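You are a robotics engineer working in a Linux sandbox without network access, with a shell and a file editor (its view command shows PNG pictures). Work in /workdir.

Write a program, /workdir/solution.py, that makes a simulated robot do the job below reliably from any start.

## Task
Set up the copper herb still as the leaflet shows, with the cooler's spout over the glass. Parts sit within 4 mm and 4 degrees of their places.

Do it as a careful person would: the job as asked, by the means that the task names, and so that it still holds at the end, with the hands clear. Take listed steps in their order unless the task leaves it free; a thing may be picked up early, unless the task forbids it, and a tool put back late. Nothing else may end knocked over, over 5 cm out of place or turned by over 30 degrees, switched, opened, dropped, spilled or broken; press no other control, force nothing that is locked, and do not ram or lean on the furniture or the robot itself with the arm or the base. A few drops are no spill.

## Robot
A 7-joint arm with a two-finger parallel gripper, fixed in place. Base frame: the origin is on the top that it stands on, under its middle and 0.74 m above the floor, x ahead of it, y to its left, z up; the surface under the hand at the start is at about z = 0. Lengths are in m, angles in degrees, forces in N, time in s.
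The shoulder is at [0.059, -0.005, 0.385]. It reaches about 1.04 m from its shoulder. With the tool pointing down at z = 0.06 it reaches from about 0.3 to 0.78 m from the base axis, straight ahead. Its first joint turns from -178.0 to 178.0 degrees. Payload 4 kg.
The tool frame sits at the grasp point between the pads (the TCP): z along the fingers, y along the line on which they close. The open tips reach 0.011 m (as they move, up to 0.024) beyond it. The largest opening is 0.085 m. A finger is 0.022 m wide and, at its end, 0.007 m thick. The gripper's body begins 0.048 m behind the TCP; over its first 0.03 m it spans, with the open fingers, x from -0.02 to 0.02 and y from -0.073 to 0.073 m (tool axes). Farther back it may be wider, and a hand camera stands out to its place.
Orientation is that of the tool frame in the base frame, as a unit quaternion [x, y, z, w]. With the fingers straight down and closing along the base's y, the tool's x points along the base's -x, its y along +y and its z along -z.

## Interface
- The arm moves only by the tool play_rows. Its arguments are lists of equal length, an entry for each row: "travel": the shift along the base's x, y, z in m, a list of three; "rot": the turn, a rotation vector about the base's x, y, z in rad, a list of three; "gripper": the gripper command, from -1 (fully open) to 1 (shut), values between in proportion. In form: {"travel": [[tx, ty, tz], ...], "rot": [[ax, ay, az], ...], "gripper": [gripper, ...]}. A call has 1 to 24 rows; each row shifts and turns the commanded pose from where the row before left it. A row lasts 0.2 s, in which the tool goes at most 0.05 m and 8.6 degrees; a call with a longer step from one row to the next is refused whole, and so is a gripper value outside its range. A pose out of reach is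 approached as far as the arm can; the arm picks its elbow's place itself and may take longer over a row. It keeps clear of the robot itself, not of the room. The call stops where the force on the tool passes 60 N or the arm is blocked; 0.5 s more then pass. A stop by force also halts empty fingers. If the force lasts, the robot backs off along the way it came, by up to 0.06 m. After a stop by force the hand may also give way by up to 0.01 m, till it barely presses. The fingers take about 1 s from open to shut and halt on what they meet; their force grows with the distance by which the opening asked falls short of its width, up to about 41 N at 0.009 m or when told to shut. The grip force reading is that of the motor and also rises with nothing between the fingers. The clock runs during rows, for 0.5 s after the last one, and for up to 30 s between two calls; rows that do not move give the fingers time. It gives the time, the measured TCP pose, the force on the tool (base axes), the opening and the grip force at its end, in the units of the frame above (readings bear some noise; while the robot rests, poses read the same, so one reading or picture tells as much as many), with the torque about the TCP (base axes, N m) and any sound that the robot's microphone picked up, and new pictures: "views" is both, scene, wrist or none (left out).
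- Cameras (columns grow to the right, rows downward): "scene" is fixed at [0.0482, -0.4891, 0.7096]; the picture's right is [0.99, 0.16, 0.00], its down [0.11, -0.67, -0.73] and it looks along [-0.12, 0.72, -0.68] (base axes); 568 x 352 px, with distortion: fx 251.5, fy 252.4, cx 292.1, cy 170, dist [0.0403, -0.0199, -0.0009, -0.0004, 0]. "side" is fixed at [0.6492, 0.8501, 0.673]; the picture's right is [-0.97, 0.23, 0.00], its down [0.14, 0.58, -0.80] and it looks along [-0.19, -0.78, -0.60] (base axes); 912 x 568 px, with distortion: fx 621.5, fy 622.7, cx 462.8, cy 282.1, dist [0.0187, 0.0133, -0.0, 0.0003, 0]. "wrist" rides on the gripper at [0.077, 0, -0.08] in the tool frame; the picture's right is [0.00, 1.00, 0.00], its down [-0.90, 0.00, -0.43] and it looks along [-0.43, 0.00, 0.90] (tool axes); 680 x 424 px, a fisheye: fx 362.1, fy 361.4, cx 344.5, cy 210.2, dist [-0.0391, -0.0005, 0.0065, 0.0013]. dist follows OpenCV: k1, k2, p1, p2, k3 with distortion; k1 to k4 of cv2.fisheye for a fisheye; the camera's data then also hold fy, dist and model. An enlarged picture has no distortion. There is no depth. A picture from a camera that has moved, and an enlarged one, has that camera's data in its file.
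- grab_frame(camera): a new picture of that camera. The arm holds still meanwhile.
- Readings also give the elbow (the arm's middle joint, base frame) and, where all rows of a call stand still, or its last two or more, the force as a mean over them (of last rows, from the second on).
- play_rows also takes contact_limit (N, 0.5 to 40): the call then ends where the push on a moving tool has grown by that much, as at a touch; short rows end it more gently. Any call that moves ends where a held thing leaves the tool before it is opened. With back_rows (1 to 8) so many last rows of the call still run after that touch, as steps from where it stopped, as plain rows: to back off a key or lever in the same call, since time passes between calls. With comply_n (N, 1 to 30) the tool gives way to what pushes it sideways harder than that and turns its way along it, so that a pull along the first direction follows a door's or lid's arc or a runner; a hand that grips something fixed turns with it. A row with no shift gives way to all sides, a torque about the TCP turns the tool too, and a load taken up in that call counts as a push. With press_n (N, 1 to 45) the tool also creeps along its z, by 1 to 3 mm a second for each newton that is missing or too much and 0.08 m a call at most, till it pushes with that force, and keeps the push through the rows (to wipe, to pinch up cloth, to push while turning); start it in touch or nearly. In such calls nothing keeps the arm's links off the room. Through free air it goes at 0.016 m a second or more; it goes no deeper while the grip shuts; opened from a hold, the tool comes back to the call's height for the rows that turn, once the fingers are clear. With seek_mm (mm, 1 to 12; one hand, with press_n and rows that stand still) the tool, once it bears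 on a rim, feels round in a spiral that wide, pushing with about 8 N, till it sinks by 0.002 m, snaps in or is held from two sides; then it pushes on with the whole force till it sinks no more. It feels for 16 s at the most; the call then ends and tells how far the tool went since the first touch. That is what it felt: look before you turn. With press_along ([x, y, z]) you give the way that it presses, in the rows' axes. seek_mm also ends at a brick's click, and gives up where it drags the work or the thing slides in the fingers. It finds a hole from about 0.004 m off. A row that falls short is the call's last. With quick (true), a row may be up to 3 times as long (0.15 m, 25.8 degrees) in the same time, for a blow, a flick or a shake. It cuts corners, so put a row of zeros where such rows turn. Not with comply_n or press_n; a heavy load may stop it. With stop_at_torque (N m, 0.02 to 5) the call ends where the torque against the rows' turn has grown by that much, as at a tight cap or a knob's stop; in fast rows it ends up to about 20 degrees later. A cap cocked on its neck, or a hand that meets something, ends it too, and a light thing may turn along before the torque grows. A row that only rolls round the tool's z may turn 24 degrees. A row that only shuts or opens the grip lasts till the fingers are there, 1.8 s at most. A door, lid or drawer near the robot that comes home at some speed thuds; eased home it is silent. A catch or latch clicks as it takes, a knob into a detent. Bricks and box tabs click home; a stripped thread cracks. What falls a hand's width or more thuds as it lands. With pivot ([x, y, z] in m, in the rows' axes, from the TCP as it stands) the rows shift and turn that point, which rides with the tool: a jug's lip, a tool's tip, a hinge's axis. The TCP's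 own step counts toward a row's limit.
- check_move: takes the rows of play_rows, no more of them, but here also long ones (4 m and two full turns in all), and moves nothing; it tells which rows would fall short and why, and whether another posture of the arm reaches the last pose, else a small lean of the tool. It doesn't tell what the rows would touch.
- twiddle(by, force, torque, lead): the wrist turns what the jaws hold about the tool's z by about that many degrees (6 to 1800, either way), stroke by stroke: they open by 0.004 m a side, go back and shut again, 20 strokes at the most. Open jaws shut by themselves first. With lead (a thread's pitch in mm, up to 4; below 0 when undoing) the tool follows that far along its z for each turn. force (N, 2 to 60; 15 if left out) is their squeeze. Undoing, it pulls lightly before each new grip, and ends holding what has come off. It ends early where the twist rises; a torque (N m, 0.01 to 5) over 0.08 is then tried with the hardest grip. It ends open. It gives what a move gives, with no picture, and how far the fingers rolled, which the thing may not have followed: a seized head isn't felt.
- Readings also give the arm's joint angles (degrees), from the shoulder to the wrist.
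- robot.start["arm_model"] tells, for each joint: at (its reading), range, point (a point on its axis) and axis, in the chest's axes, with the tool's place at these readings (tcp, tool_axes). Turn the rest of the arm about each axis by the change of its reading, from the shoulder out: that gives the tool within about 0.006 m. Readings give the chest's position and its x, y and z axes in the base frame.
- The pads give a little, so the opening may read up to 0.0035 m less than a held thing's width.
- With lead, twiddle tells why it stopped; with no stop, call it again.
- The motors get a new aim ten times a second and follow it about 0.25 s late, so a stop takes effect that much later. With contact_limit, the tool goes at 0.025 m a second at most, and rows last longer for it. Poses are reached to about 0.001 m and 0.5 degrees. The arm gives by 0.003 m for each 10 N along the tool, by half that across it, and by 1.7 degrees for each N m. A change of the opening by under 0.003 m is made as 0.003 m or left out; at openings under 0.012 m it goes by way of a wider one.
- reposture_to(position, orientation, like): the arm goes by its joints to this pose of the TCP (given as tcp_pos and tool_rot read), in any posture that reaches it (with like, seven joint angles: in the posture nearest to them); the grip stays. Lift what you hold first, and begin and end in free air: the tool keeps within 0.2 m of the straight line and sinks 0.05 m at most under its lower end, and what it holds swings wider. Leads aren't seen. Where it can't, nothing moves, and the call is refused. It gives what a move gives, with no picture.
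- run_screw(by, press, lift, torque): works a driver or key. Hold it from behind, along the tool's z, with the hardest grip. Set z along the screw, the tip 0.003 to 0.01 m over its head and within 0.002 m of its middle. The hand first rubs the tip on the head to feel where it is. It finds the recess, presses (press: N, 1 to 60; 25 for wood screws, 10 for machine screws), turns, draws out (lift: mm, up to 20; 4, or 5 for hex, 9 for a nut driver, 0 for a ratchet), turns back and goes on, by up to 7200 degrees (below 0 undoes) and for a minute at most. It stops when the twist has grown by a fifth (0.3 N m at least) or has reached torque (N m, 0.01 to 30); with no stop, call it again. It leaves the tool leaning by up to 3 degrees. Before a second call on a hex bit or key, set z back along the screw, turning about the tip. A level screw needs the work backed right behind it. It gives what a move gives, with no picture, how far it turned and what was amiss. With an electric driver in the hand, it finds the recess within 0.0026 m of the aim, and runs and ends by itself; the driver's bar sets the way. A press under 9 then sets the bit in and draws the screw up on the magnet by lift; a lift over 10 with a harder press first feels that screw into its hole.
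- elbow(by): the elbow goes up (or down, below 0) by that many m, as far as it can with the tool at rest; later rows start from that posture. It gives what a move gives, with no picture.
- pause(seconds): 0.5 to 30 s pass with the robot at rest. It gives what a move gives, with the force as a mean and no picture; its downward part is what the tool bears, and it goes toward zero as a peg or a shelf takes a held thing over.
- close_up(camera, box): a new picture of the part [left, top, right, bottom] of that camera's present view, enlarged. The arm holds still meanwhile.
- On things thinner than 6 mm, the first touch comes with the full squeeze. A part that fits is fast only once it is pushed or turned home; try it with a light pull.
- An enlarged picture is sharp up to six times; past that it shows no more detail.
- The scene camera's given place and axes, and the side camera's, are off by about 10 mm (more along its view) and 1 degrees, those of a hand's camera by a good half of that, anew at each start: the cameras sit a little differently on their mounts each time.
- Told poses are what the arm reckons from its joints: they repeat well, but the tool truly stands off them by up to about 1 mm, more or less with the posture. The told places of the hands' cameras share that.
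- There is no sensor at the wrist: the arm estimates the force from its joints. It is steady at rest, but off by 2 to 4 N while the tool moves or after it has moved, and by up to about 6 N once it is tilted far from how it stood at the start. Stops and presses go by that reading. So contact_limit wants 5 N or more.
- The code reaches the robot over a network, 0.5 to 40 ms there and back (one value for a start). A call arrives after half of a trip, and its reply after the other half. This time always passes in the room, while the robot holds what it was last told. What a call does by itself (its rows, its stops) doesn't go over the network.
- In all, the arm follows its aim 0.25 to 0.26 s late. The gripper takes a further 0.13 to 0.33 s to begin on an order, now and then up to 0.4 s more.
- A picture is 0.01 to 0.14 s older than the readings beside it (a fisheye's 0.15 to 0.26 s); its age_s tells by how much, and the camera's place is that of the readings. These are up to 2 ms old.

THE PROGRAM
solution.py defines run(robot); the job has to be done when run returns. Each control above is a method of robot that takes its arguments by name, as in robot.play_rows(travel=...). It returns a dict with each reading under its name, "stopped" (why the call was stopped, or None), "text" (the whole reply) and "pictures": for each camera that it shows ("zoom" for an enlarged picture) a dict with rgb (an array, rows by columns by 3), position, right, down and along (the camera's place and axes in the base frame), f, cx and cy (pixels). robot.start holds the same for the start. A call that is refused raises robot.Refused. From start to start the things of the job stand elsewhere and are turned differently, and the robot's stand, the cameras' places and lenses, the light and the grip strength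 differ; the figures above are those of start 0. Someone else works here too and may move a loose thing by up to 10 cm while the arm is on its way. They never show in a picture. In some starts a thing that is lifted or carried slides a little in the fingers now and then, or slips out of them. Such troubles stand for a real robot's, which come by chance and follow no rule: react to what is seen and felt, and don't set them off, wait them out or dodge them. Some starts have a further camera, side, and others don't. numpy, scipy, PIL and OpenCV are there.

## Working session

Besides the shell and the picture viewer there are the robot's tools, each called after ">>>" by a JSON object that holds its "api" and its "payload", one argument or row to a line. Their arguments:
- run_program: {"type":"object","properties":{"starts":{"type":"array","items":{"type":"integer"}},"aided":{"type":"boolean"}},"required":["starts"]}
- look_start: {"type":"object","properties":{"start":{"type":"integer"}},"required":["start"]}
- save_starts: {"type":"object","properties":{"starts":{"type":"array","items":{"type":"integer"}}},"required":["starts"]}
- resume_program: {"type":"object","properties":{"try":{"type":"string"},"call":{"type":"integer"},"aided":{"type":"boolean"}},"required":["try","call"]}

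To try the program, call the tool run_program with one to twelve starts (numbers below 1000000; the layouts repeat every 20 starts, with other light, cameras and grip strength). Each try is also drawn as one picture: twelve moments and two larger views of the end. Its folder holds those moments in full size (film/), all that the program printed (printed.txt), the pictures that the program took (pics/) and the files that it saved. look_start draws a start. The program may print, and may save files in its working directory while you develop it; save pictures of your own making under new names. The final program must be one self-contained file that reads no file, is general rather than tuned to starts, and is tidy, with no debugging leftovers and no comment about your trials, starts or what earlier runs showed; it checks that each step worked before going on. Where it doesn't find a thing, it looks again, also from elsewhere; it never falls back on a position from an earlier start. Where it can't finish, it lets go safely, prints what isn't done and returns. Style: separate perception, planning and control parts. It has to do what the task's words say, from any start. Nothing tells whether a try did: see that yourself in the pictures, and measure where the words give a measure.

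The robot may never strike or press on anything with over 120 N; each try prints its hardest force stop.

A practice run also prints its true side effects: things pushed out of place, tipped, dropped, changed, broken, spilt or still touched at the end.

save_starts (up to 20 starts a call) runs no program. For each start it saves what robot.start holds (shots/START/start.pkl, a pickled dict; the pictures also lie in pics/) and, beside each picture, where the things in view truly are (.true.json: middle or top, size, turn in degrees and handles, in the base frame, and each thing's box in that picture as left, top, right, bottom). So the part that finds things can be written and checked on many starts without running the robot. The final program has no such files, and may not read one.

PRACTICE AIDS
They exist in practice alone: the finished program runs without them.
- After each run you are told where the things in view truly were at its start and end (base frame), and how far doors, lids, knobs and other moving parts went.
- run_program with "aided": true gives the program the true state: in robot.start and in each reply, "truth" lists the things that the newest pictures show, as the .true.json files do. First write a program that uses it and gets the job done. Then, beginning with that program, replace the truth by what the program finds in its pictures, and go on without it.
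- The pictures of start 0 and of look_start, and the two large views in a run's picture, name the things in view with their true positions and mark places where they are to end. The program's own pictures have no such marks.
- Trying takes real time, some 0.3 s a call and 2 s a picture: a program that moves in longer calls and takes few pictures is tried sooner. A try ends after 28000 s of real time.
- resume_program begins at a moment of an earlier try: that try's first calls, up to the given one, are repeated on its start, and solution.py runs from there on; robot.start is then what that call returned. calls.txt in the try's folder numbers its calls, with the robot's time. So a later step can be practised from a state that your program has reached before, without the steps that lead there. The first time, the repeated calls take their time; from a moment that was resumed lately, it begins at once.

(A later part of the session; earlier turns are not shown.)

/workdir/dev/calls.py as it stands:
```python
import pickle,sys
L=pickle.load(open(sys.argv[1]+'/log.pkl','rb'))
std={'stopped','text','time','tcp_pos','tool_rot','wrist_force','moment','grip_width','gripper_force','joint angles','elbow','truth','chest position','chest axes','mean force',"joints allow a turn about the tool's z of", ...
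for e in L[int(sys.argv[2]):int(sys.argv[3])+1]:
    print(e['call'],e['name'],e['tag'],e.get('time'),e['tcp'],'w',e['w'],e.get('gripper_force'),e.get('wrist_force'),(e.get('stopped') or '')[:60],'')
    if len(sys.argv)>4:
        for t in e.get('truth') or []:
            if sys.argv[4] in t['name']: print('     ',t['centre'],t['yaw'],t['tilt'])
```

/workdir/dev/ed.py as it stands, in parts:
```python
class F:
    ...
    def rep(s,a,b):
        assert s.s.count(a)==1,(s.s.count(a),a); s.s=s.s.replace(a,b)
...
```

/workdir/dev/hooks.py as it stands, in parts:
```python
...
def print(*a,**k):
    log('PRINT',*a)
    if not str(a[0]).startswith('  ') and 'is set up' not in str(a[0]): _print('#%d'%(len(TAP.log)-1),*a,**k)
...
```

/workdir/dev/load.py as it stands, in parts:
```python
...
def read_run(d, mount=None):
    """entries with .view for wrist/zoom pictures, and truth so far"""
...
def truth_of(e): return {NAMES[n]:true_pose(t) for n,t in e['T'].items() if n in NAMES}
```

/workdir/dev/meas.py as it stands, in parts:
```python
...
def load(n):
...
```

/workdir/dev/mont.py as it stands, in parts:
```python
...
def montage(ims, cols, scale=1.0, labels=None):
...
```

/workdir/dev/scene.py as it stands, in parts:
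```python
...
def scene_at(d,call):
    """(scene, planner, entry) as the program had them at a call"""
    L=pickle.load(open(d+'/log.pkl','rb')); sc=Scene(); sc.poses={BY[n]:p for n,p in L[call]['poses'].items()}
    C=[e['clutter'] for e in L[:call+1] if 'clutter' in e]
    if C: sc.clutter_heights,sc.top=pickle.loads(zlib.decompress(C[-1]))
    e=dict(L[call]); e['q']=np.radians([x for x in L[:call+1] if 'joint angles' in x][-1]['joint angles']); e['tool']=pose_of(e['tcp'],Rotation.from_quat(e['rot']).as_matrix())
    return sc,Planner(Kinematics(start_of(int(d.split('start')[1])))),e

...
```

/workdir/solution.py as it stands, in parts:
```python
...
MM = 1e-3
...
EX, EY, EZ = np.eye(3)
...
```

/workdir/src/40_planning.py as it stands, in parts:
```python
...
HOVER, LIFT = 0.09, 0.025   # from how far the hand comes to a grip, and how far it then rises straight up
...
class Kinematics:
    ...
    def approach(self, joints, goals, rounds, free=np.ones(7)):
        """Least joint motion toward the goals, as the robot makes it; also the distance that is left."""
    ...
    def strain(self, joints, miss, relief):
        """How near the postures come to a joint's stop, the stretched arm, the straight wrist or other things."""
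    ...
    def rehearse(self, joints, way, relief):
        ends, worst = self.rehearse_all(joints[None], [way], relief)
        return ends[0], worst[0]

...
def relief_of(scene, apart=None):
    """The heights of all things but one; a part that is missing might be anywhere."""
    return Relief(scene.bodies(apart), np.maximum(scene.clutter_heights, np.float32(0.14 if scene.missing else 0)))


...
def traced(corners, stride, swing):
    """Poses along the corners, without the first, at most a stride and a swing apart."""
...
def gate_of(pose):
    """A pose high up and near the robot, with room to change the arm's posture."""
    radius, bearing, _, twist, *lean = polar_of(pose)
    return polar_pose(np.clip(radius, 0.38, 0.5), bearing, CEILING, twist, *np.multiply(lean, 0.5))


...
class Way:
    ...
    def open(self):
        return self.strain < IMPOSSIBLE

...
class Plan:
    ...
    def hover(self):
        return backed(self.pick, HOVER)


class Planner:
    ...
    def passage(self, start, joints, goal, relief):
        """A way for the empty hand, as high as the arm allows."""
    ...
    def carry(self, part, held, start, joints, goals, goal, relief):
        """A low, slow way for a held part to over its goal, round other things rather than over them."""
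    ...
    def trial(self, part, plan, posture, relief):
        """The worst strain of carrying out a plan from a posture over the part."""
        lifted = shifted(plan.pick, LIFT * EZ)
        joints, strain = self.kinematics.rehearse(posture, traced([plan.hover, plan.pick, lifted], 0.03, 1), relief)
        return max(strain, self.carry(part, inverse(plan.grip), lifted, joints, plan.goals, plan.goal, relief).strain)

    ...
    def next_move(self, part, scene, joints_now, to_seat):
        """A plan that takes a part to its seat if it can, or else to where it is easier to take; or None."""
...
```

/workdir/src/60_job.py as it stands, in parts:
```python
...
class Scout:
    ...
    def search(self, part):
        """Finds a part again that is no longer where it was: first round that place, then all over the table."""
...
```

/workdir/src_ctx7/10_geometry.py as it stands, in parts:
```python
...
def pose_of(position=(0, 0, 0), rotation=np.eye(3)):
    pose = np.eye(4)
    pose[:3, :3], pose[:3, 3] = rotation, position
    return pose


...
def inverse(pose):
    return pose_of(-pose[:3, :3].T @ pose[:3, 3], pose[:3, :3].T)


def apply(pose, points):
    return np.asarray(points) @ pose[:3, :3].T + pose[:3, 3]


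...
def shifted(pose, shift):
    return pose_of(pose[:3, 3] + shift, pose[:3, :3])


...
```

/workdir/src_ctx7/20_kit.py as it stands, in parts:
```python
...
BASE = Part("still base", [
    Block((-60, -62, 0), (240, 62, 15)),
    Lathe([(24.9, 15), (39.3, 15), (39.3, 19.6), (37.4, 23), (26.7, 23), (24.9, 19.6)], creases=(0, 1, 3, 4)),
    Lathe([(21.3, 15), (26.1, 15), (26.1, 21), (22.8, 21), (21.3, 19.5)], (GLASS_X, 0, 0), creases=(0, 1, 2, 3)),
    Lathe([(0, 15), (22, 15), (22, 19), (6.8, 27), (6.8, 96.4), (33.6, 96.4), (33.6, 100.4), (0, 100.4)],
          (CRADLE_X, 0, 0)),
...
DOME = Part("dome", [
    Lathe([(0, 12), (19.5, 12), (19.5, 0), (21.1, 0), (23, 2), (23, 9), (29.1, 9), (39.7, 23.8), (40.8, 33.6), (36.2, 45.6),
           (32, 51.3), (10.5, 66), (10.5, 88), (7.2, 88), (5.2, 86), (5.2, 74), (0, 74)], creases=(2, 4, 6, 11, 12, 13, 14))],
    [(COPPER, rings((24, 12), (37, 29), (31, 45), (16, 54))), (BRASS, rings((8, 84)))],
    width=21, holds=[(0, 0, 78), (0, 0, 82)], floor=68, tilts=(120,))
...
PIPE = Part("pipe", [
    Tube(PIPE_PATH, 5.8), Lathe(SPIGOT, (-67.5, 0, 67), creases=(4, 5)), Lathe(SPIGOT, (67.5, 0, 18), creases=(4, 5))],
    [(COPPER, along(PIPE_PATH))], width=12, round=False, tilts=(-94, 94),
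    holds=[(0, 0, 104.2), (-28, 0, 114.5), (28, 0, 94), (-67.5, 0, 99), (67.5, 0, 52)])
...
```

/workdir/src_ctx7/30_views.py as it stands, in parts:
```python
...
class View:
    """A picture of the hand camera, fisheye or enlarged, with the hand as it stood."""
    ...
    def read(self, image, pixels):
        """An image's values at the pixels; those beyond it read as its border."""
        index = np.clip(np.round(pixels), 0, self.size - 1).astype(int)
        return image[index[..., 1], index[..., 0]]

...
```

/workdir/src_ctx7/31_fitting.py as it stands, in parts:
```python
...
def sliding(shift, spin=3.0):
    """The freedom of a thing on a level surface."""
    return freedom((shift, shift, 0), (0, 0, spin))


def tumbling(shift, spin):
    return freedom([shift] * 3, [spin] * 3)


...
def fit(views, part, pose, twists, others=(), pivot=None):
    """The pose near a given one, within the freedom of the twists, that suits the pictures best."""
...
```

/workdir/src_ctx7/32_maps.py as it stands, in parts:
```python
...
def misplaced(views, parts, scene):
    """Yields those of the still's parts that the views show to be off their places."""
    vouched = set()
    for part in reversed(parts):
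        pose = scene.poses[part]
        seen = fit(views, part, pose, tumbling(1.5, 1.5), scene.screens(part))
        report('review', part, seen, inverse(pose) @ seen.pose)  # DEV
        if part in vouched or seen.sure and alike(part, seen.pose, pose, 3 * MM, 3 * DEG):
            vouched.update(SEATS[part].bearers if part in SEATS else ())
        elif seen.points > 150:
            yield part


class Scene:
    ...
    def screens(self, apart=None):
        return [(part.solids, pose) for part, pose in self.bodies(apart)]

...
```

```bash
cd /workdir && cat src/31_fitting.py; cut -c1-600 /tmp/a.txt; pgrep -af t_replan | head -3
```

```text
# ======================================================================================
# Perception: laying a body's outline on the edges in the pictures
# ======================================================================================

class Outline:
    """The visible outline of a body in a view, and the picture's edges to either side of it."""
    STEP = 0.5

    def __init__(self, view, part, pose, reach, others=()):
        self.view, self.material, solids = view, part.marks[0][0], part.solids
        eye = apply(inverse(pose), view.eye)
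        spacing = max(2 * MM, 3 * np.linalg.norm(eye) / view.focal[0])
        pieces = [piece for solid in solids for piece in solid.outline(eye, spacing)]
        points, tangents, normals = (np.vstack(column) @ pose[:3, :3].T for column in zip(*pieces))
        points += pose[:3, 3]
        keep = view.shows(points)
        keep[keep] = ~hidden((points + 0.6 * MM * normals)[keep], view.eye, [(solids, pose), *others])
        self.points = points[keep]
        self.pixels = view.project(self.points)
        slope = np.stack([view.project(self.points + 1e-5 * axis) - self.pixels for axis in np.eye(3)], -1) / 1e-5
        self.along = unit(np.einsum("nij,nj->ni", slope, tangents[keep]))
        self.across = self.along[:, ::-1] * (1, -1)
        self.across[np.einsum("ni,nij,nj->n", self.across, slope, normals[keep]) < 0] *= -1
        self.gain = np.einsum("ni,nij->nj", self.across, slope)
        self.scale = np.linalg.norm(self.gain, axis=1)
        if len(self.points):
            self.scan(reach)

    def across_edges(self, image, slide=0.0):
        at = (self.pixels + slide * self.along)[:, None] + self.offsets[:, None] * self.across[:, None]
        return cv2.remap(image, at.astype(np.float32), None, cv2.INTER_CUBIC, borderMode=cv2.BORDER_REPLICATE)

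    def scan(self, reach):
        half = int(np.ceil((reach * self.scale.max() + 3) / self.STEP))
        self.offsets = np.arange(-half, half + 1) * self.STEP
        colour = np.mean([self.across_edges(self.view.tones, slide) for slide in (-2.4, -1.2, 0, 1.2, 2.4)], axis=0)
        self.contrast = np.linalg.norm(ndimage.gaussian_filter1d(colour, 1.2, axis=1, order=1), axis=2) / self.STEP
        ridge = np.maximum(self.contrast - 0.8 * ndimage.uniform_filter1d(self.contrast, 17, axis=1), 0)
        self.strength = ridge / (ridge + 0.025)

    def fading(self):
        """How much the part's material gives out at each offset, going outward."""
        spread = 2 * MM * np.median(self.scale) / self.STEP
        material = self.across_edges(self.view.materials)[..., self.material]
        return -2.5 * spread * ndimage.gaussian_filter1d(material, spread, axis=1, order=1, mode="nearest")

    def rates(self, twists, pivot):
        """Pixels by which each point crosses its edge for each twist (shift, turn about the pivot)."""
        return np.hstack([self.gain, np.cross(self.points - pivot, self.gain)]) @ twists.T

    def camera_rates(self):
        return self.rates(-Camera.TOLERANCE[:, None] * np.kron(np.eye(2), self.view.pose[:3, :3].T), self.view.eye)

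    def votes(self, shifts, slack):
        """Summed edge strength for each column of pixel shifts, allowing some slack (m)."""
        width = 2 * int(slack * np.median(self.scale) / self.STEP) + 1
        blurred = ndimage.uniform_filter1d(ndimage.maximum_filter1d(self.strength, width, axis=1), width, axis=1)
        index = np.clip(np.round((shifts - self.offsets[0]) / self.STEP), 0, len(self.offsets) - 1)
        return np.take_along_axis(blurred + 0.3 * self.fading, index.astype(int), axis=1).sum(axis=0)

    def nearest_edges(self, expected, slack):
        """For each point the offset and the merit of the likeliest edge near the expected offset."""
        left, mid, right = self.contrast[:, :-2], self.contrast[:, 1:-1], self.contrast[:, 2:]
        spread = np.maximum(slack * self.scale, 0.8)[:, None]
        closeness = np.exp(-0.5 * ((self.offsets[1:-1] - expected[:, None]) / spread) ** 2)
        merit = ((mid >= left) & (mid > right)) * self.strength[:, 1:-1] * closeness
        rows, best = np.arange(len(merit)), merit.argmax(axis=1)
        a, b, c = left[rows, best], mid[rows, best], right[rows, best]
        offset = self.offsets[best + 1] + self.STEP * np.clip(0.5 * (c - a) / np.maximum(2 * b - a - c, 1e-9), -1, 1)
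        return offset, merit[rows, best]

    def support(self, expected, slack):
        """How much better each point finds an edge at the expected offset than beside it."""
        spread = np.maximum(slack * self.scale, 0.8)
        beside = [self.nearest_edges(expected + steps * spread, slack)[1] for steps in (-5, -3, 3, 5)]
        return self.nearest_edges(expected, slack)[1] - np.median(beside, axis=0)


def outlines_of(views, part, pose, reach, others=()):
    outlines = [Outline(view, part, pose, reach, others) for view in views]
    return [outline for outline in outlines if len(outline.points) > 12]


def best_guess(outlines, rates, spread):
    """The step, in standard deviations, that gathers most votes; spread (m) is how far one moves the body."""
    random, count = np.random.default_rng(0), sum(len(outline.points) for outline in outlines)
    freedoms = rates[0].shape[1]
    steps = random.uniform(-2.5, 2.5, (1500, freedoms)) if freedoms <= 3 else random.normal(0, 1.2, (1500, freedoms))
    for width in np.geomspace(0.35, 0.06, 4) if freedoms <= 3 else np.geomspace(0.6, 0.06, 10):
        slack = max(0.6 * width * spread, 0.3 * MM)
        votes = sum(outline.votes(rate @ steps.T, slack) for outline, rate in zip(outlines, rates)) / count
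        leaders = steps[np.argsort(0.002 * np.sum(steps ** 2, axis=1) - votes)[:25]]
        steps = np.clip(np.repeat(leaders, 24, axis=0) + random.normal(0, width, (600, freedoms)), -3, 3)
    return leaders[0]


def solve_edges(outlines, rates, slack, step, expected):
    """Improves a step, in standard deviations from the expected one; all edges may lie a little in or out."""
    scale = np.concatenate([outline.scale for outline in outlines])
    matrix, noise = np.column_stack([np.vstack(rates), 0.2 * MM * scale]), np.hypot(0.7, 0.4 * MM * scale)
    trust = min(1, 60 * len(outlines) / len(scale)) / noise ** 2
    for shrink in (1.6, 1.3, 1.0, 1.0, 1.0):
        found = [outline.nearest_edges(rate @ step, slack * shrink) for outline, rate in zip(outlines, rates)]
        offset, merit = (np.concatenate(column) for column in zip(*found))
        weighted = matrix * (merit * trust)[:, None]
        step = np.linalg.solve(weighted.T @ matrix + np.eye(len(step) + 1), weighted.T @ offset + np.r_[expected, 0])[:-1]
    return step


def freedom(shift, spin=(0, 0, 0), axes=np.eye(3)):
    """Twists of one standard deviation each, from shifts (mm) and turns (degrees) along the axes."""
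    sizes = np.r_[np.multiply(shift, MM), np.multiply(spin, DEG)]
    return (sizes[:, None] * np.kron(np.eye(2), axes.T))[sizes > 0]


def sliding(shift, spin=3.0):
    """The freedom of a thing on a level surface."""
    return freedom((shift, shift, 0), (0, 0, spin))


def tumbling(shift, spin):
    return freedom([shift] * 3, [spin] * 3)


def twisted(pose, twist, pivot):
    return shifted(turned(pose, twist[3:], pivot), twist[:3])


@dataclass(eq=False)
class Sighting:
    """A fitted pose, how well edges and colours bear it out (0 to 1), and on how many points."""
    pose: np.ndarray
    edges: float = 0.0
    colour: float = 0.0
    points: int = 0

    @property
    def weight(self):
        return self.edges * self.points

    @property
    def sure(self):
        return self.edges > 0.15 and self.colour > 0.1 and self.points > 50


def colour_match(views, part, pose, others=()):
    """How far the part's marks show its main material."""
    material, marks = part.marks[0]
    marks, values = apply(pose, marks), []
    for view in views:
        seen = marks[view.shows(marks)]
        values += list(view.read(view.materials, view.project(seen[~hidden(seen, view.eye, others)]))[:, material])
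    return float(np.mean(values)) if values else 0.0


def fit(views, part, pose, twists, others=(), pivot=None):
    """The pose near a given one, within the freedom of the twists, that suits the pictures best."""
    pivot = apply(pose, part.centre) if pivot is None else pivot
    arms = apply(pose, part.skin[::7]) - pivot
    spread = np.linalg.norm(twists[:, None, :3] + np.cross(twists[:, None, 3:], arms), axis=2).mean(axis=1).max()
    total = np.zeros(len(twists))
    for reach, slack in ((3.5 * spread, 1.0 * MM), (3 * MM, 0.7 * MM), (3.5 * MM, 0.5 * MM)):
        outlines = outlines_of(views, part, twisted(pose, total @ twists, pivot), reach, others)
        if not outlines:
            return Sighting(pose)
        rates = [outline.rates(twists, pivot + total @ twists[:, :3]) for outline in outlines]
        step = 0 * total if total.any() else best_guess(outlines, rates, spread)
        step = solve_edges(outlines, rates, slack, step, -total)
        total = total + step
    pose = twisted(pose, total @ twists, pivot)
    support = np.concatenate([outline.support(rate @ step, slack) for outline, rate in zip(outlines, rates)])
    return Sighting(pose, support.mean(), colour_match(views, part, pose, others), len(support))


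def calibrate(views, camera, base):
    """Adjusts the camera's seat till all views see the base at one place, which is returned."""
    twists = sliding(8, 1.5)
    for reach in np.array([30, 30, 8, 5, 3, 2]) * MM:
        outlines = [outline for outline in outlines_of(views, BASE, base, reach) if len(outline.points) > 120]
        if not outlines:
            break
        pivot, step = apply(base, BASE.centre), np.zeros(9)
        own = [outline.rates(twists, pivot) for outline in outlines]
        rates = [np.hstack([outline.camera_rates(), rate]) for outline, rate in zip(outlines, own)]
        if reach > 10 * MM:
            seen = np.concatenate([rate @ best_guess([outline], [rate], 8 * MM) for outline, rate in zip(outlines, own)])
            matrix, scale = np.vstack(rates), np.concatenate([outline.scale for outline in outlines]) * MM
            step = least_squares(lambda x: np.r_[(matrix @ x - seen) / scale, 2 * x], step, loss="soft_l1").x
        else:
            step = solve_edges(outlines, rates, reach / 4, step, step)
        camera.adjust(step[:6] * Camera.TOLERANCE)
        base = twisted(base, step[6:] @ twists, pivot)
    return base
9143 timeout 550 python dev/t_replan.py 025_start69 025_start71
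```

```bash
cd /workdir && cat dev/t_pics.py; python dev/t_pics.py 025_start71 165 197 | tail -3
```

```text
"""run a b [cols scale]: pictures of calls a..b with the believed poses"""
exec(open('/workdir/dev/scene.py').read())
d='runs/'+sys.argv[1]; E,m=read_run(d); L=pickle.load(open(d+'/log.pkl','rb')); ims=[]; lab=[]
for e in E:
    if int(sys.argv[2])<=e['call']<=int(sys.argv[3]):
        m.pose=e['cal']; v=view_of(e); P=L[min(e['call']+1,len(L)-1)]['poses']; n=e['tag'].split(' ',1)[-1]
        ims.append(overlay(v,[(BY[k],p,(0,255,0)) for k,p in P.items() if k==n])); lab.append('%d %s'%(e['call'],e['tag']))
cv2.imwrite('v/a.jpg',montage(ims,int(sys.argv[4]) if len(sys.argv)>4 else 4,float(sys.argv[5]) if len(sys.argv)>5 else .6,lab),[1,88])
```

View /workdir/v/a.jpg

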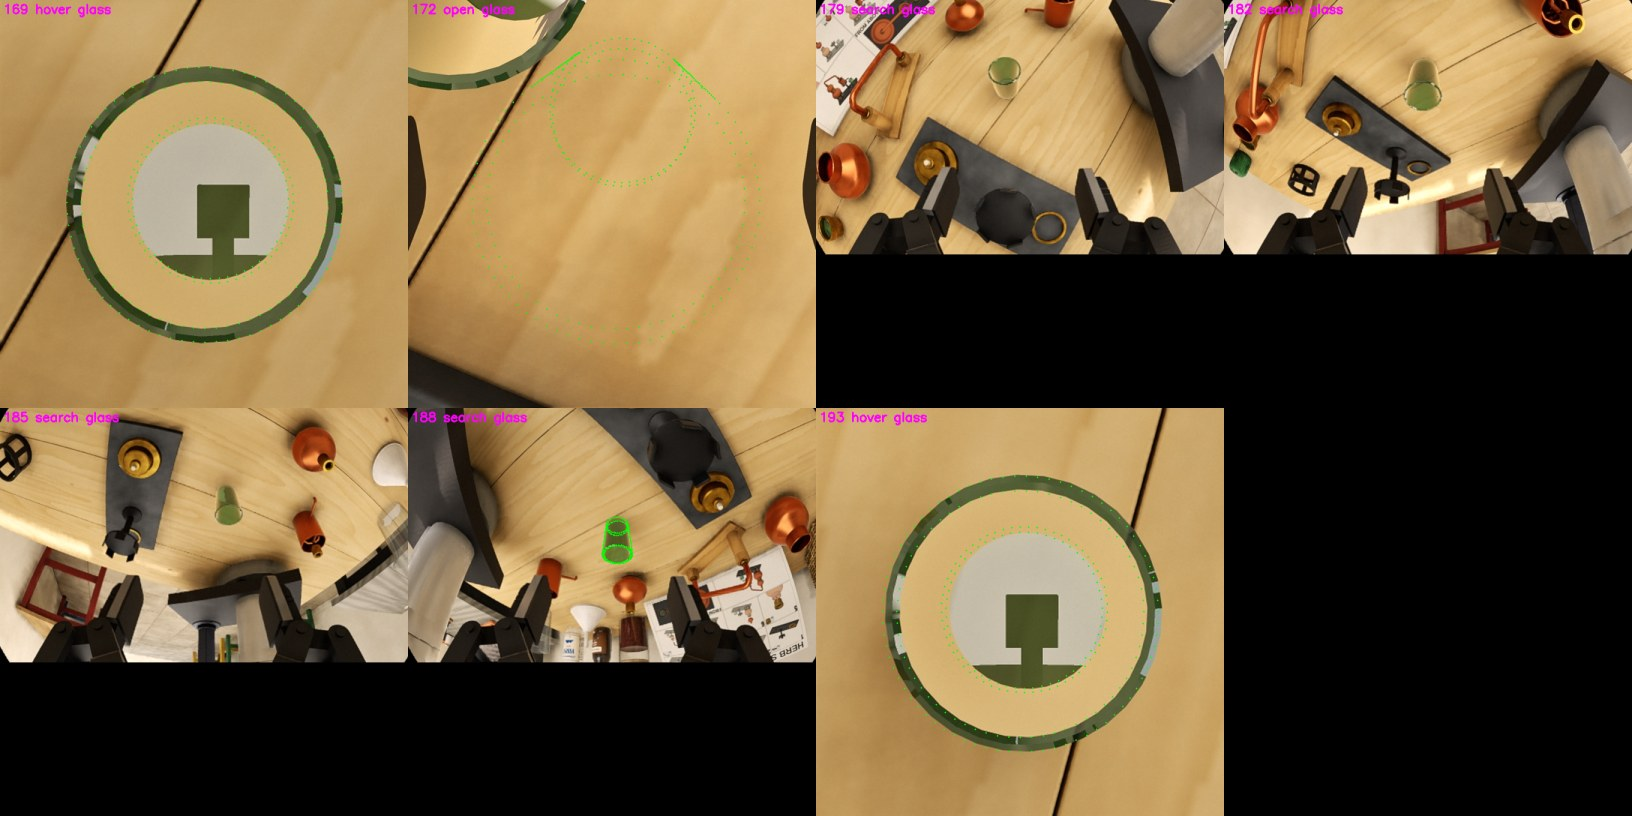

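```bash
cd /workdir && cut -c1-700 /tmp/a.txt; python - <<'EOF'
import re,glob,numpy as np
W=[];low=[]
for f in sorted(glob.glob('runs/0[12]*/log.txt')):
    for l in open(f):
        m=re.search(r't\d+ (\w+) (.*?) e(-?[\d.]+) c([\d.]+) n(\d+) lean ([\d.]+) err \[([^\]]*)\] yaw (\S+) tilt (\S+)',l)
        if not m: continue
        k,name,e,c,n,lean,err,yaw,tilt=m.groups(); err=np.linalg.norm([float(x) for x in err.split()]); e=float(e); c=float(c)
        if k in('hover','open','shut','done','under') and err>8 and float(tilt)<2: W.append((e,c,int(n),k,name,round(err),f[5:16]))
        if err<4 and c<.2: low.append((c,e,k,name,f[5:16]))
print(len(W)); [print(w) for w in sorted(W)[::-1][:8]]; print(len(low)); [print(w) for w in sorted(low)[:12]]
EOF
```

```text
15
(0.42, 0.07, 257, 'hover', 'glass', 699, '013_start7/')
(0.27, 0.48, 172, 'hover', 'glass', 489, '013_start7/')
(0.25, 0.38, 175, 'hover', 'glass', 497, '013_start7/')
(0.18, 0.11, 646, 'open', 'pot stand', 93, '013_start0/')
(0.06, 0.87, 397, 'open', 'pot', 51, '021_start57')
(0.04, 0.5, 460, 'under', 'still base', 99, '024_start68')
(0.04, 0.08, 326, 'open', 'glass', 91, '025_start73')
(0.03, 0.17, 327, 'open', 'herb basket', 53, '021_start45')
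66
(0.0, 0.0, 'review', 'spirit burner', '018_start0/')
(0.0, 0.0, 'review', 'spirit burner', '018_start12')
(0.0, 0.0, 'review', 'spirit burner', '018_start7/')
(0.0, 0.0, 'review', 'spirit burner', '020_start1/')
(0.0, 0.0, 'review', 'spirit burner', '020_start13')
(0.0, 0.0, 'review', 'spirit burner', '020_start2/')
(0.0, 0.0, 'review', 'spirit burner', '020_start3/')
(0.0, 0.0, 'review', 'spirit burner', '020_start4/')
(0.0, 0.0, 'review', 'spirit burner', '020_start7/')
(0.0, 0.0, 'review', 'spirit burner', '021_start45')
(0.0, 0.0, 'review', 'spirit burner', '021_start45')
(0.0, 0.0, 'review', 'spirit burner', '021_start46')
```

```bash
cd /workdir && PYTHONPATH=dev python - <<'EOF'
from ed import F
with F('src/31_fitting.py') as f:
    f.rep('''        return self.edges > 0.15 and self.colour > 0.1 and self.points > 50''','''        return self.points > 50 and self.edges > (0.15 if self.colour > 0.1 else 0.35)''')
with F('src/32_maps.py') as f:
    f.rep('''        seen = fit(views, part, pose, tumbling(1.5, 1.5), scene.screens(part))
''','''        seen = fit(views, part, pose, sliding(1.5, 1) if part is BASE else tumbling(1.5, 1.5), scene.screens(part))
''')
EOF
cut -c1-700 /tmp/a.txt; pgrep -af t_replan | head -3; grep -E 'plan|tight|PRINT S' runs/025_start69/log.txt | cut -c1-120 | head -60
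```

```text
9143 timeout 550 python dev/t_replan.py 025_start69 025_start71
#92 t187 plan spirit burner cost 0.2 depth 8 lean 0>0 tool 12>12
#111 t227 PRINT Setback: the spirit burner slipped out of the fingers.
#151 t329 plan spirit burner cost 0.8 depth 8 lean 18>0 tool 25>12
#177 t375 plan glass cost 12.0 depth 6 lean 0>0 tool 12>12
#204 t431 plan pot stand cost 1.5 depth 8 lean 0>0 tool 12>12
#216 t459 PRINT Setback: the pot stand is not where it should be.
#232 t496 plan pot stand cost 1.2 depth 8 lean 0>0 tool 12>12
#255 t555 plan pot cost 0.2 depth 7 lean 0>0 tool 12>12
#273 t589 PRINT Setback: the pot slipped out of the fingers.
#297 t652 plan pot cost 0.2 depth 7 lean 0>0 tool 12>12
#314 t688 PRINT Setback: the pot slipped out of the fingers.
#344 t769 plan pot cost 0.3 depth 7 lean 0>0 tool 12>12
#368 t808 plan herb basket cost 0.5 depth 28 lean 0>0 tool 12>12
#392 t848 plan dome cost 2.6 depth 9 lean 0>0 tool 34>34
#411 t886 PRINT Setback: the dome slipped out of the fingers.
#449 t974 tight dome 29.3
#459 t1011 plan dome cost 30.3 depth 9 lean 120>0 tool 60>60
#471 t1067 PRINT Setback: the hand didn't get through (stopped in row 18: the arm was blocked (forearm on something outs
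#500 t1143 tight dome 35.2
#513 t1190 plan dome cost 35.3 depth 9 lean 120>0 tool 60>60
#525 t1249 PRINT Setback: the hand didn't get through (stopped in row 18: the arm was blocked (forearm on something outs
#552 t1315 tight dome 40.2
#562 t1358 plan dome cost 40.3 depth 9 lean 120>0 tool 60>60
#575 t1416 PRINT Setback: the hand didn't get through (stopped in row 19: the arm was blocked (forearm on something outs
#605 t1494 tight dome 45.2
#616 t1536 plan dome cost 236.4 depth 0 lean 120>120 tool 13>0
#646 t1626 tight dome 29.9
#655 t1649 plan dome cost 29.0 depth 9 lean 120>0 tool 45>75
#678 t1697 tight cooler 97.4
#689 t1746 plan cooler cost 97.5 depth 16 lean 0>0 tool 30>30
#709 t1823 PRINT Setback: the cooler slipped out of the fingers.
#747 t1912 tight cooler 35.6
#762 t1973 plan cooler cost 22.2 depth 0 lean 90>0 tool 49>45
#769 t2008 PRINT Setback: the hand didn't get through (stopped in row 22: the force on the tool passed its limit at 77 N
#798 t2081 tight cooler 46.3
#813 t2146 plan cooler cost 58.6 depth 0 lean 90>0 tool 17>75
#838 t2215 plan cooler cost 2.8 depth 16 lean 0>0 tool 24>24
#856 t2255 PRINT Setback: the cooler slipped out of the fingers.
#893 t2335 tight cooler 55.0
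#905 t2394 plan cooler cost 76.5 depth 0 lean 90>90 tool 40>21
#915 t2447 PRINT Setback: the hand didn't get through (stopped in row 13: the force on the tool changed by as much as wa
#937 t2499 tight cooler 94.7
#949 t2559 plan cooler cost 55.2 depth 0 lean 90>0 tool 27>75
#973 t2630 plan cooler cost 3.0 depth 16 lean 0>0 tool 34>34
#997 t2676 plan pipe cost 8.3 depth 12 lean 0>0 tool 26>26
```

```bash
cd /workdir && ps -o pid,etime,time,rss,cmd -p 9147 | cut -c1-120; pkill -f t_replan; cat > /tmp/p.py <<'EOF'
exec(open('/workdir/dev/maps.py').read())
import cProfile,pstats
sc,P,e=scene_at('runs/025_start69',460)
pr=cProfile.Profile(); pr.enable(); t=time.time()
p=P.next_move(DOME,sc,e['q'],True); pr.disable()
print(time.time()-t,p and p.cost, p and p.goals.depth)
pstats.Stats(pr).sort_stats('cumtime').print_stats(18)
EOF
timeout 500 python /tmp/p.py | cut -c1-150 | head -34
```

```text
  PID     ELAPSED     TIME   RSS CMD
32.877540588378906 56.61555586165285 0.0
         22680332 function calls (22680324 primitive calls) in 32.877 seconds

   Ordered by: cumulative time
   List reduced from 295 to 18 due to restriction <18>

   ncalls  tottime  percall  cumtime  percall filename:lineno(function)
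        1    0.000    0.000   32.877   32.877 /workdir/src/40_planning.py:488(next_move)
        4    0.000    0.000   30.451    7.613 /workdir/src/40_planning.py:495(consider)
        8    0.002    0.000   30.451    3.806 /workdir/src/40_planning.py:460(transfer)
       57    0.006    0.000   14.793    0.260 /workdir/src/40_planning.py:428(trial)
       57    0.033    0.001   14.588    0.256 /workdir/src/40_planning.py:390(carry)
       90    0.019    0.000   14.573    0.162 /workdir/src/40_planning.py:434(pairings)
       72    0.011    0.000   14.082    0.196 /workdir/src/40_planning.py:416(rate)
    11757    2.472    0.000   11.481    0.001 /workdir/src/40_planning.py:64(approach)
      427    0.033    0.000    9.272    0.022 /workdir/src/40_planning.py:94(rehearse_all)
      414    0.002    0.000    8.538    0.021 /workdir/src/40_planning.py:102(rehearse)
       52    0.026    0.001    7.471    0.144 /workdir/src/40_planning.py:76(postures)
       48    0.026    0.001    5.461    0.114 /workdir/src/40_planning.py:409(room_for)
      192    3.004    0.016    5.421    0.028 /workdir/src/40_planning.py:137(crowding)
    42813    0.927    0.000    4.945    0.000 /workdir/src/40_planning.py:12(polar_of)
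    98932    1.144    0.000    4.870    0.000 /workdir/src/10_geometry.py:35(rotvec_of)
     1674    0.005    0.000    4.678    0.003 /workdir/src/40_planning.py:132(footprint)
      676    0.060    0.000    3.781    0.006 /workdir/src/40_planning.py:199(traced)
```

```bash
cd /workdir && cat src_ctx7/[1-6]*.py dev/hooks.py > solution.py && head -3 runs/026_start89/calls.txt | cut -c1-200
```

```text
1 5.4 s play_rows
2 6.5 s pause
3 6.5 s grab_frame
```

>>> {"api": "resume_program", "payload": {
  "try": "026_start89",
  "call": 1,
  "aided": true
}}

```text
start 89: the program ran to its end; ended at 588 s after 299 calls; force stops 0; side effects: none; picture: runs/027_start89/film.png
truly, at the start (base frame, m): still base middle [0.339, 0.139, 0.058], turned 150.0 degrees; spirit burner middle [0.423, 0.269, 0.02], turned 4.0 degrees; iron pot stand middle [0.742, 0.22, 0.029], turned -133.0 degrees; copper still pot middle [0.614, 0.136, 0.047], turned -158.0 degrees; herb basket middle [0.645, 0.346, 0.022], turned -139.0 degrees; copper onion dome middle [0.199, -0.04, 0.044], turned 126.0 degrees; liqueur glass middle [0.285, -0.261, 0.034], turned 61.0 degrees; copper cooler middle [0.342, -0.136, 0.053], turned 133.0 degrees; swan neck pipe middle [0.5, -0.028, 0.074], turned -123.0 degrees; pipe rest middle [0.5, -0.028, 0.04], turned -123.0 degrees; leaflet middle [0.642, -0.145, 0.133], turned -136.0 degrees
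truly, at the end (base frame, m): still base middle [0.339, 0.139, 0.058], turned 150.0 degrees; spirit burner middle [0.417, 0.093, 0.035], turned 4.0 degrees; iron pot stand middle [0.417, 0.094, 0.044], turned -56.0 degrees; copper still pot middle [0.417, 0.094, 0.113], turned -158.0 degrees; herb basket middle [0.417, 0.094, 0.154], turned -124.0 degrees; copper onion dome middle [0.418, 0.094, 0.21], turned -145.0 degrees; liqueur glass middle [0.244, 0.195, 0.049], turned 135.0 degrees; copper cooler middle [0.283, 0.172, 0.153], turned 151.0 degrees; swan neck pipe middle [0.36, 0.128, 0.249], turned 150.0 degrees; pipe rest middle [0.5, -0.028, 0.04], turned -123.0 degrees
resumed ['stopped', 'text', 'time', 'tcp_pos', 'tool_rot', 'wrist_force', 'moment', 'grip_width', 'gripper_force', 'joint angles', 'elbow', "joints allow a turn about the tool's z of", 'chest position', 'chest axes', 'truth', 'pictures', 'arm_model']
#224 Setback: the arm has come to the pipe in a bad posture.
#248 Setback: the arm has come to the pipe in a bad posture.
```

```bash
cd /workdir && python dev/summ.py 027 | cut -c1-170| head -20; python dev/calls.py runs/027_start89 212 226 | cut -c1-220; ls runs/026_start89/pics | tail -70 | tr '\n' ' ' | cut -c1-600
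```

```text
027_start89
   #187 t328 under still base e0.79 c1.00 n53 lean 0.0 err [0.5 0.5 0. ] yaw -0.2 tilt 0 change [ 0.2 -1.   0. ] [0. 0. 0.]
   #224 t399 PRINT Setback: the arm has come to the pipe in a bad posture.
   #240 t432 plan pipe cost 14.1 depth 12 lean 0>0 tool 25>25
   #248 t470 PRINT Setback: the arm has come to the pipe in a bad posture.
212 play_rows above cooler 370.9 [0.3016, 0.1638, 0.1706] w 0.0575 39.4 [0.9, -1.0, -2.1] stopped in row 22: the force on the tool changed by as much  
213 play_rows touch cooler 372.0 [0.3017, 0.1638, 0.1707] w 0.0741 0.1 [1.1, -0.8, 0.0]  
214 play_rows touch cooler 375.8 [0.3101, 0.1944, 0.2442] w 0.0741 0.0 [0.9, -1.3, -2.2]  
215 pause done cooler 376.8 [0.3101, 0.1941, 0.2438] w 0.0741 0.0 [0.9, -1.3, -2.2]  
216 close_up done cooler None [0.3101, 0.1941, 0.2438] w 0.0741 None None  
217 play_rows done cooler 379.3 [0.3101, 0.1941, 0.2439] w 0.0361 0.0 [1.0, -1.2, -2.2]  
218 play_rows done cooler 382.3 [0.459, -0.0138, 0.4199] w 0.0361 0.1 [-1.0, 0.2, -1.7]  
219 reposture_to done cooler 385.0 [0.4592, -0.0138, 0.4199] w 0.0361 0.1 [1.0, -1.3, -2.7]  
220 play_rows done cooler 388.5 [0.4607, -0.0135, 0.1959] w 0.0361 0.1 [0.9, -0.6, -0.7]  
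221 pause done cooler 391.1 [0.4605, -0.0138, 0.1957] w 0.0361 0.0 [0.8, -0.8, -0.9]  
222 play_rows done cooler 391.8 [0.4605, -0.0138, 0.1957] w 0.0361 0.1 [0.8, -0.8, -0.9]  
223 play_rows done cooler 395.8 [0.4281, -0.0018, 0.2679] w 0.0361 0.1 [1.5, -2.3, -2.3]  
224 pause done cooler 399.3 [0.4279, -0.0019, 0.2676] w 0.0361 0.0 [1.5, -2.8, -1.9]  
225 play_rows search pipe 403.6 [0.5547, 0.0683, 0.4202] w 0.0361 0.0 [0.7, -2.2, -2.1]  
226 reposture_to search pipe 406.2 [0.5555, 0.0689, 0.4198] w 0.0361 0.1 [0.9, -0.6, -1.8]  
380_zoom.json 380_zoom.png 384_zoom.json 384_zoom.png 388_zoom.json 388_zoom.png 392_zoom.json 392_zoom.png 396_zoom.json 396_zoom.png 401_zoom.json 401_zoom.png 405_zoom.json 405_zoom.png 409_zoom.json 409_zoom.png 413_zoom.json 413_zoom.png 415_wrist.json 415_wrist.png 419_zoom.json 419_zoom.png 423_zoom.json 423_zoom.png 425_wrist.json 425_wrist.png 430_zoom.json 430_zoom.png 434_zoom.json 434_zoom.png 438_zoom.json 438_zoom.png 442_zoom.json 442_zoom.png 446_zoom.json 446_zoom.png 450_zoom.json 450_zoom.png 458_wrist.json 458_wrist.png 462_wrist.json 462_wrist.png 465_wrist.json 465_wrist.
```

```bash
cd /workdir && cat > /tmp/p.py <<'EOF'
exec(open('/workdir/dev/maps.py').read())
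d='runs/027_start89'
sc,P,e=scene_at(d,217)
p=P.next_move(PIPE,sc,e['q'],True); rel=relief_of(sc,PIPE)
print('cost',p.cost,np.degrees(p.posture),p.hover[:3,3]); 
print('trial planned',P.trial(PIPE,p,p.posture,rel))
for c in (218,219,220):
    _,_,x=scene_at(d,c); print(c,np.degrees(x['q']),x['tool'][:3,3])
print('trial real',P.trial(PIPE,p,x['q'],rel))
K=P.kinematics
g=gate_of(p.hover); w=P.passage(p.hover,p.posture,g,rel); print('gate posture',np.degrees(w.posture),w.strain)
for q in (p.posture,x['q']):
    lifted=shifted(p.pick,LIFT*EZ); j,s=K.rehearse(q,traced([p.hover,p.pick,lifted],.03,1),rel)
    way=P.carry(PIPE,inverse(p.grip),lifted,j,p.goals,p.goal,rel); print(s,way.strain,len(way.poses))
    for k,pose in enumerate(way.poses):
        j,m=K.approach(j[None],pose[None],3); s=K.strain(j,m,rel); j=j[0]
        if k%4==0 or k==len(way.poses)-1: print('   ',k,np.degrees(j).round(),s,m)
print(np.degrees(K.low),np.degrees(K.high))
EOF
python /tmp/p.py | cut -c1-160 | head -50
python - <<'EOF'
exec(open('/workdir/dev/load.py').read())
F=[f for f in sorted(glob.glob('runs/026_start89/pics/*.png')) if 325<=int(os.path.basename(f)[:3])<=469]
print([os.path.basename(f)[:5] for f in F])
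F=F[:36]
cv2.imwrite('v/a.jpg',montage([cv2.resize(cv2.imread(f),(400,300)) for f in F],6,.7,[os.path.basename(f)[:5] for f in F]),[1,88])
EOF
```

```text
cost 9.090768659458734 [-20.3   28.29 -34.38 135.16  96.65  26.76 -49.34] [ 0.46 -0.01  0.2 ]
trial planned 0.7485816464394934
218 [ -9.5   5.1 -11.9 100.1   6.4  63.7  45.7] [ 0.46 -0.01  0.42]
219 [-48.    9.9 -56.9  99.2  15.3  64.9  37.2] [ 0.46 -0.01  0.42]
220 [-14.9  26.6 -27.4 135.5  98.2  23.4 -51.4] [ 0.46 -0.01  0.2 ]
trial real 1000.7410911222925
gate posture [-48.88  10.13 -58.29  99.35  15.9   64.77  36.36] 0.6479806013589144
0.7485816464394934 0.4666359059842814 25
    0 [-19.  37. -30. 131. 109.  28. -57.] [0.39] [0.]
    4 [-20.  26. -30. 128.  78.  23. -27.] [0.38] [0.]
    8 [-17.  21. -34. 129.  66.  31. -31.] [0.2] [0.]
    12 [-10.  17. -36. 129.  54.  42. -44.] [0.23] [0.]
    16 [  1.  18. -36. 122.  42.  59. -62.] [0.] [0.]
    20 [  6.  19. -36. 112.  32.  73. -74.] [0.] [0.]
    24 [ 14.  27. -32. 100.  25.  82. -94.] [0.] [0.]
0.8540048307429432 1000.7410911222925 25
    0 [-15.  36. -24. 131. 110.  24. -59.] [0.54] [0.]
    4 [-16.  23. -24. 127.  70.  20. -19.] [0.59] [0.]
    8 [-12.  19. -30. 124.  54.  33. -21.] [0.01] [0.]
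    12 [  1.  19. -29. 117.  46.  50. -40.] [0.] [0.]
    16 [  6.  18. -30. 110.  38.  64. -50.] [0.] [0.]
    20 [ 15.  24. -27. 105.  32.  73. -73.] [0.] [0.]
    24 [ 20.  25. -25. 100.  22.  80. -90.] [0.] [0.]
[-175. -126. -175.    2. -175. -117. -175.] [175. 126. 175. 145. 175. 117. 175.]
['326_z', '330_z', '334_z', '338_z', '343_z', '347_z', '351_z', '355_z', '359_z', '363_z', '367_z', '372_z', '376_z', '380_z', '384_z', '388_z', '392_z', '396_z', '401_z', '405_z', '409_z', '413_z', '415_w', '419_z', '423_z', '425_w', '430_z', '434_z', '438_z', '442_z', '446_z', '450_z', '458_w', '462_w', '465_w', '469_w']
```

View /workdir/v/a.jpg

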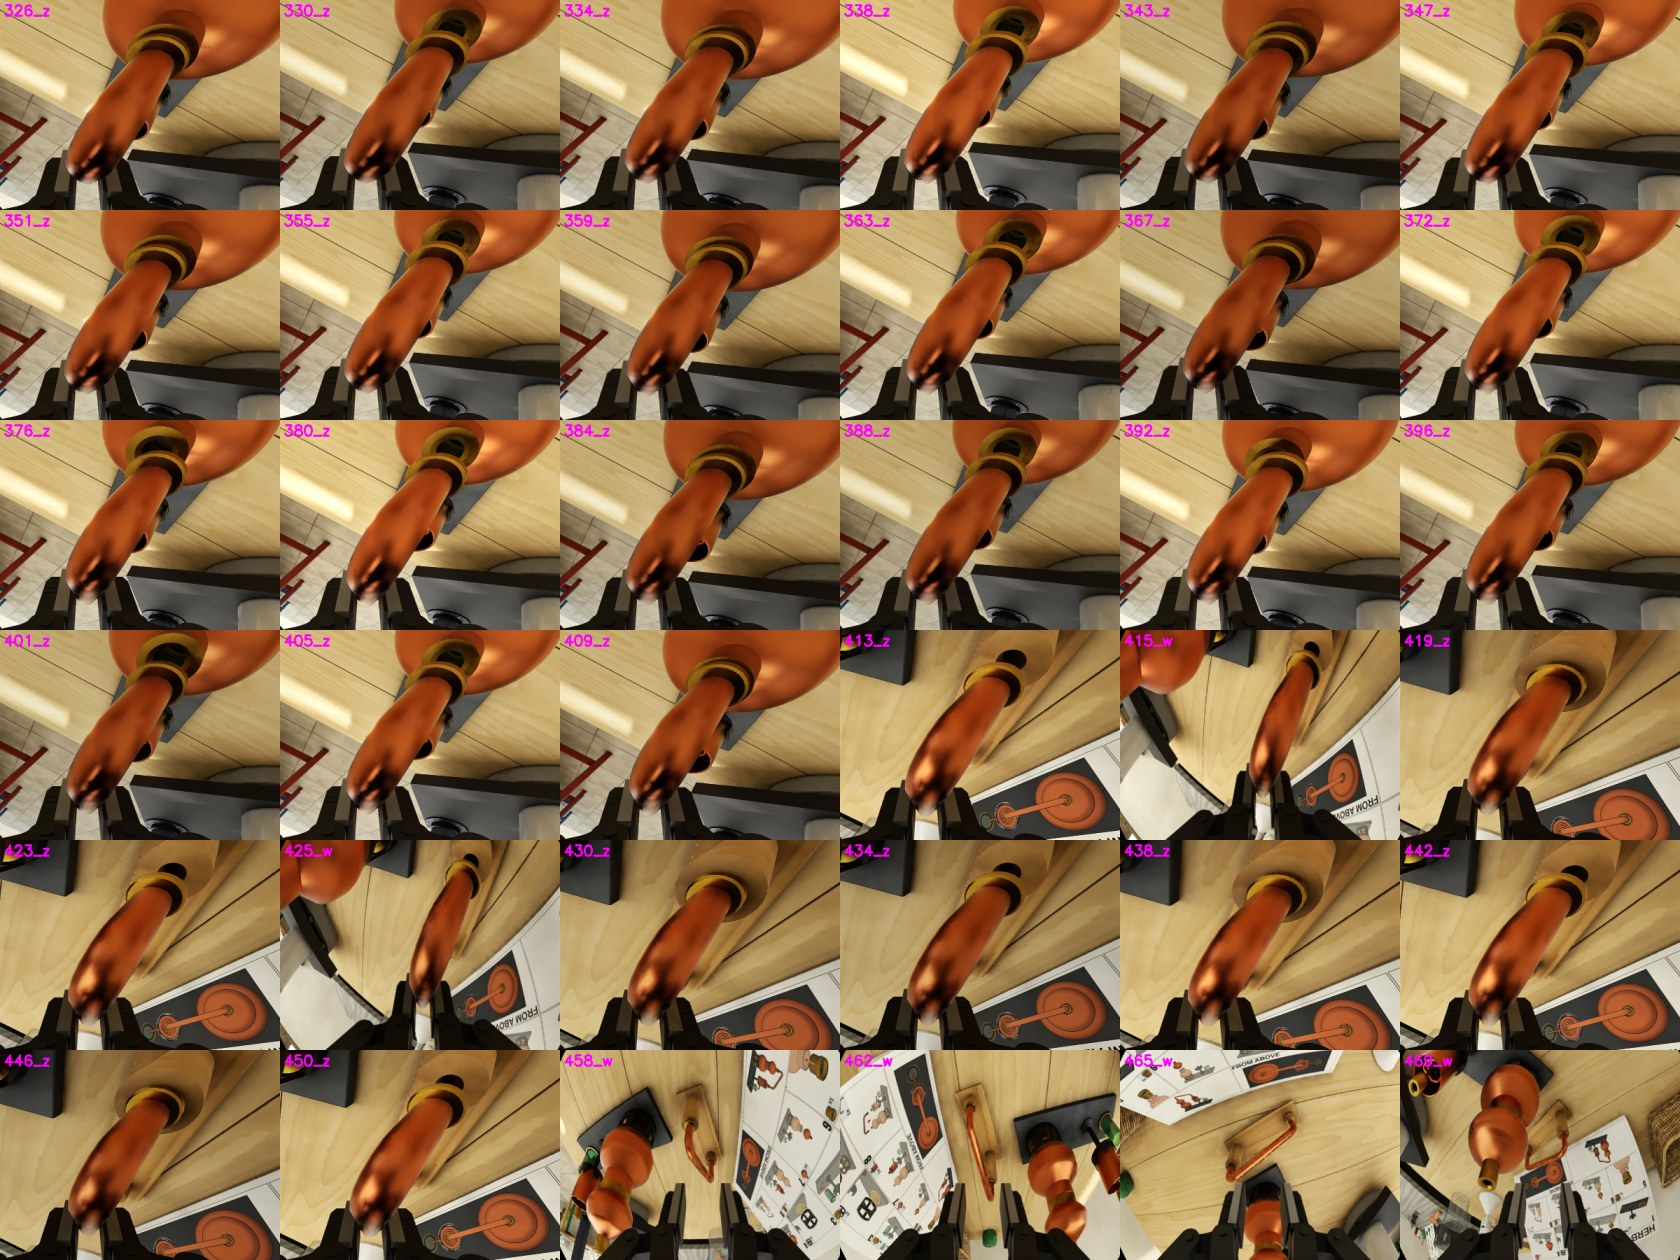

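```bash
cd /workdir && cat > /tmp/p.py <<'EOF'
exec(open('/workdir/dev/maps.py').read())
d0='runs/027_start89'; d='runs/026_start89'
E,m=read_run(d0); m.pose=E[-1]['cal']; T=truth_of(E[5]); TE=truth_of(E[-1])
e=E[10]; tool=pose_of(e['tcp'],Rotation.from_quat(e['rot']).as_matrix()); off=apply(inverse(tool),np.array(e['pic']['position'])); print(off/MM)
def V(k,w=.012):
    f=glob.glob(f'{d}/pics/{k:03d}_*.png')[0]; j=json.load(open(f[:-4]+'.json')); j['rgb']=cv2.imread(f)[...,::-1].copy()
    v=View(j,m,np.zeros(3),w); v.tool[:3,3]=np.array(j['position'])-v.tool[:3,:3]@off; return v
ks=[int(os.path.basename(f)[:3]) for f in sorted(glob.glob(d+'/pics/*.png')) if 285<=int(os.path.basename(f)[:3])<=340]; print(ks)
ims=[];lab=[]
for k in ks:
    v=V(k); print(k,v.tool[:3,3]/MM,v.bend is not None); ims.append(cv2.resize(v.rgb[...,::-1],(400,300))); lab.append(str(k))
cv2.imwrite('v/a.jpg',montage(ims,5,.8,lab),[1,88])
print(TE[PIPE][:3,3]/MM)
EOF
python /tmp/p.py; sed -n 290,325p runs/026_start89/calls.txt | tr '\n' ';' | cut -c1-1200
```

```text
290 511.6 s play_rows;291 515.5 s play_rows;292 516.5 s pause;293 516.5 s close_up;294 518.0 s play_rows;295 518.7 s play_rows;296 519.7 s pause;297 519.7 s close_up;298 520.6 s play_rows;299 524.2 s play_rows;300 525.2 s pause;301 525.2 s close_up;302 526.7 s play_rows;303 527.4 s play_rows;304 528.4 s pause;305 528.4 s close_up;306 529.3 s play_rows;307 533.1 s play_rows;308 534.1 s pause;309 534.2 s close_up;310 535.6 s play_rows;311 536.4 s play_rows;312 537.4 s pause;313 537.4 s close_up;314 538.3 s play_rows;315 542.2 s play_rows;316 543.2 s pause;317 543.2 s close_up;318 544.7 s play_rows;319 545.5 s play_rows;320 546.5 s pause;321 546.5 s close_up;322 547.5 s play_rows;323 551.2 s play_rows;324 552.2 s pause;325 552.2 s close_up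;[ WARN:0@0.288] global loadsave.cpp:275 findDecoder imread_('runs/027_start89/pics/000_wrist.png'): can't open/read file: check file path/integrity
Traceback (most recent call last):
  File "/tmp/p.py", line 3, in <module>
    E,m=read_run(d0); m.pose=E[-1]['cal']; T=truth_of(E[5]); TE=truth_of(E[-1])
        ~~~~~~~~^^^^
  File "<string>", line 17, in read_run
TypeError: 'NoneType' object is not subscriptable
```

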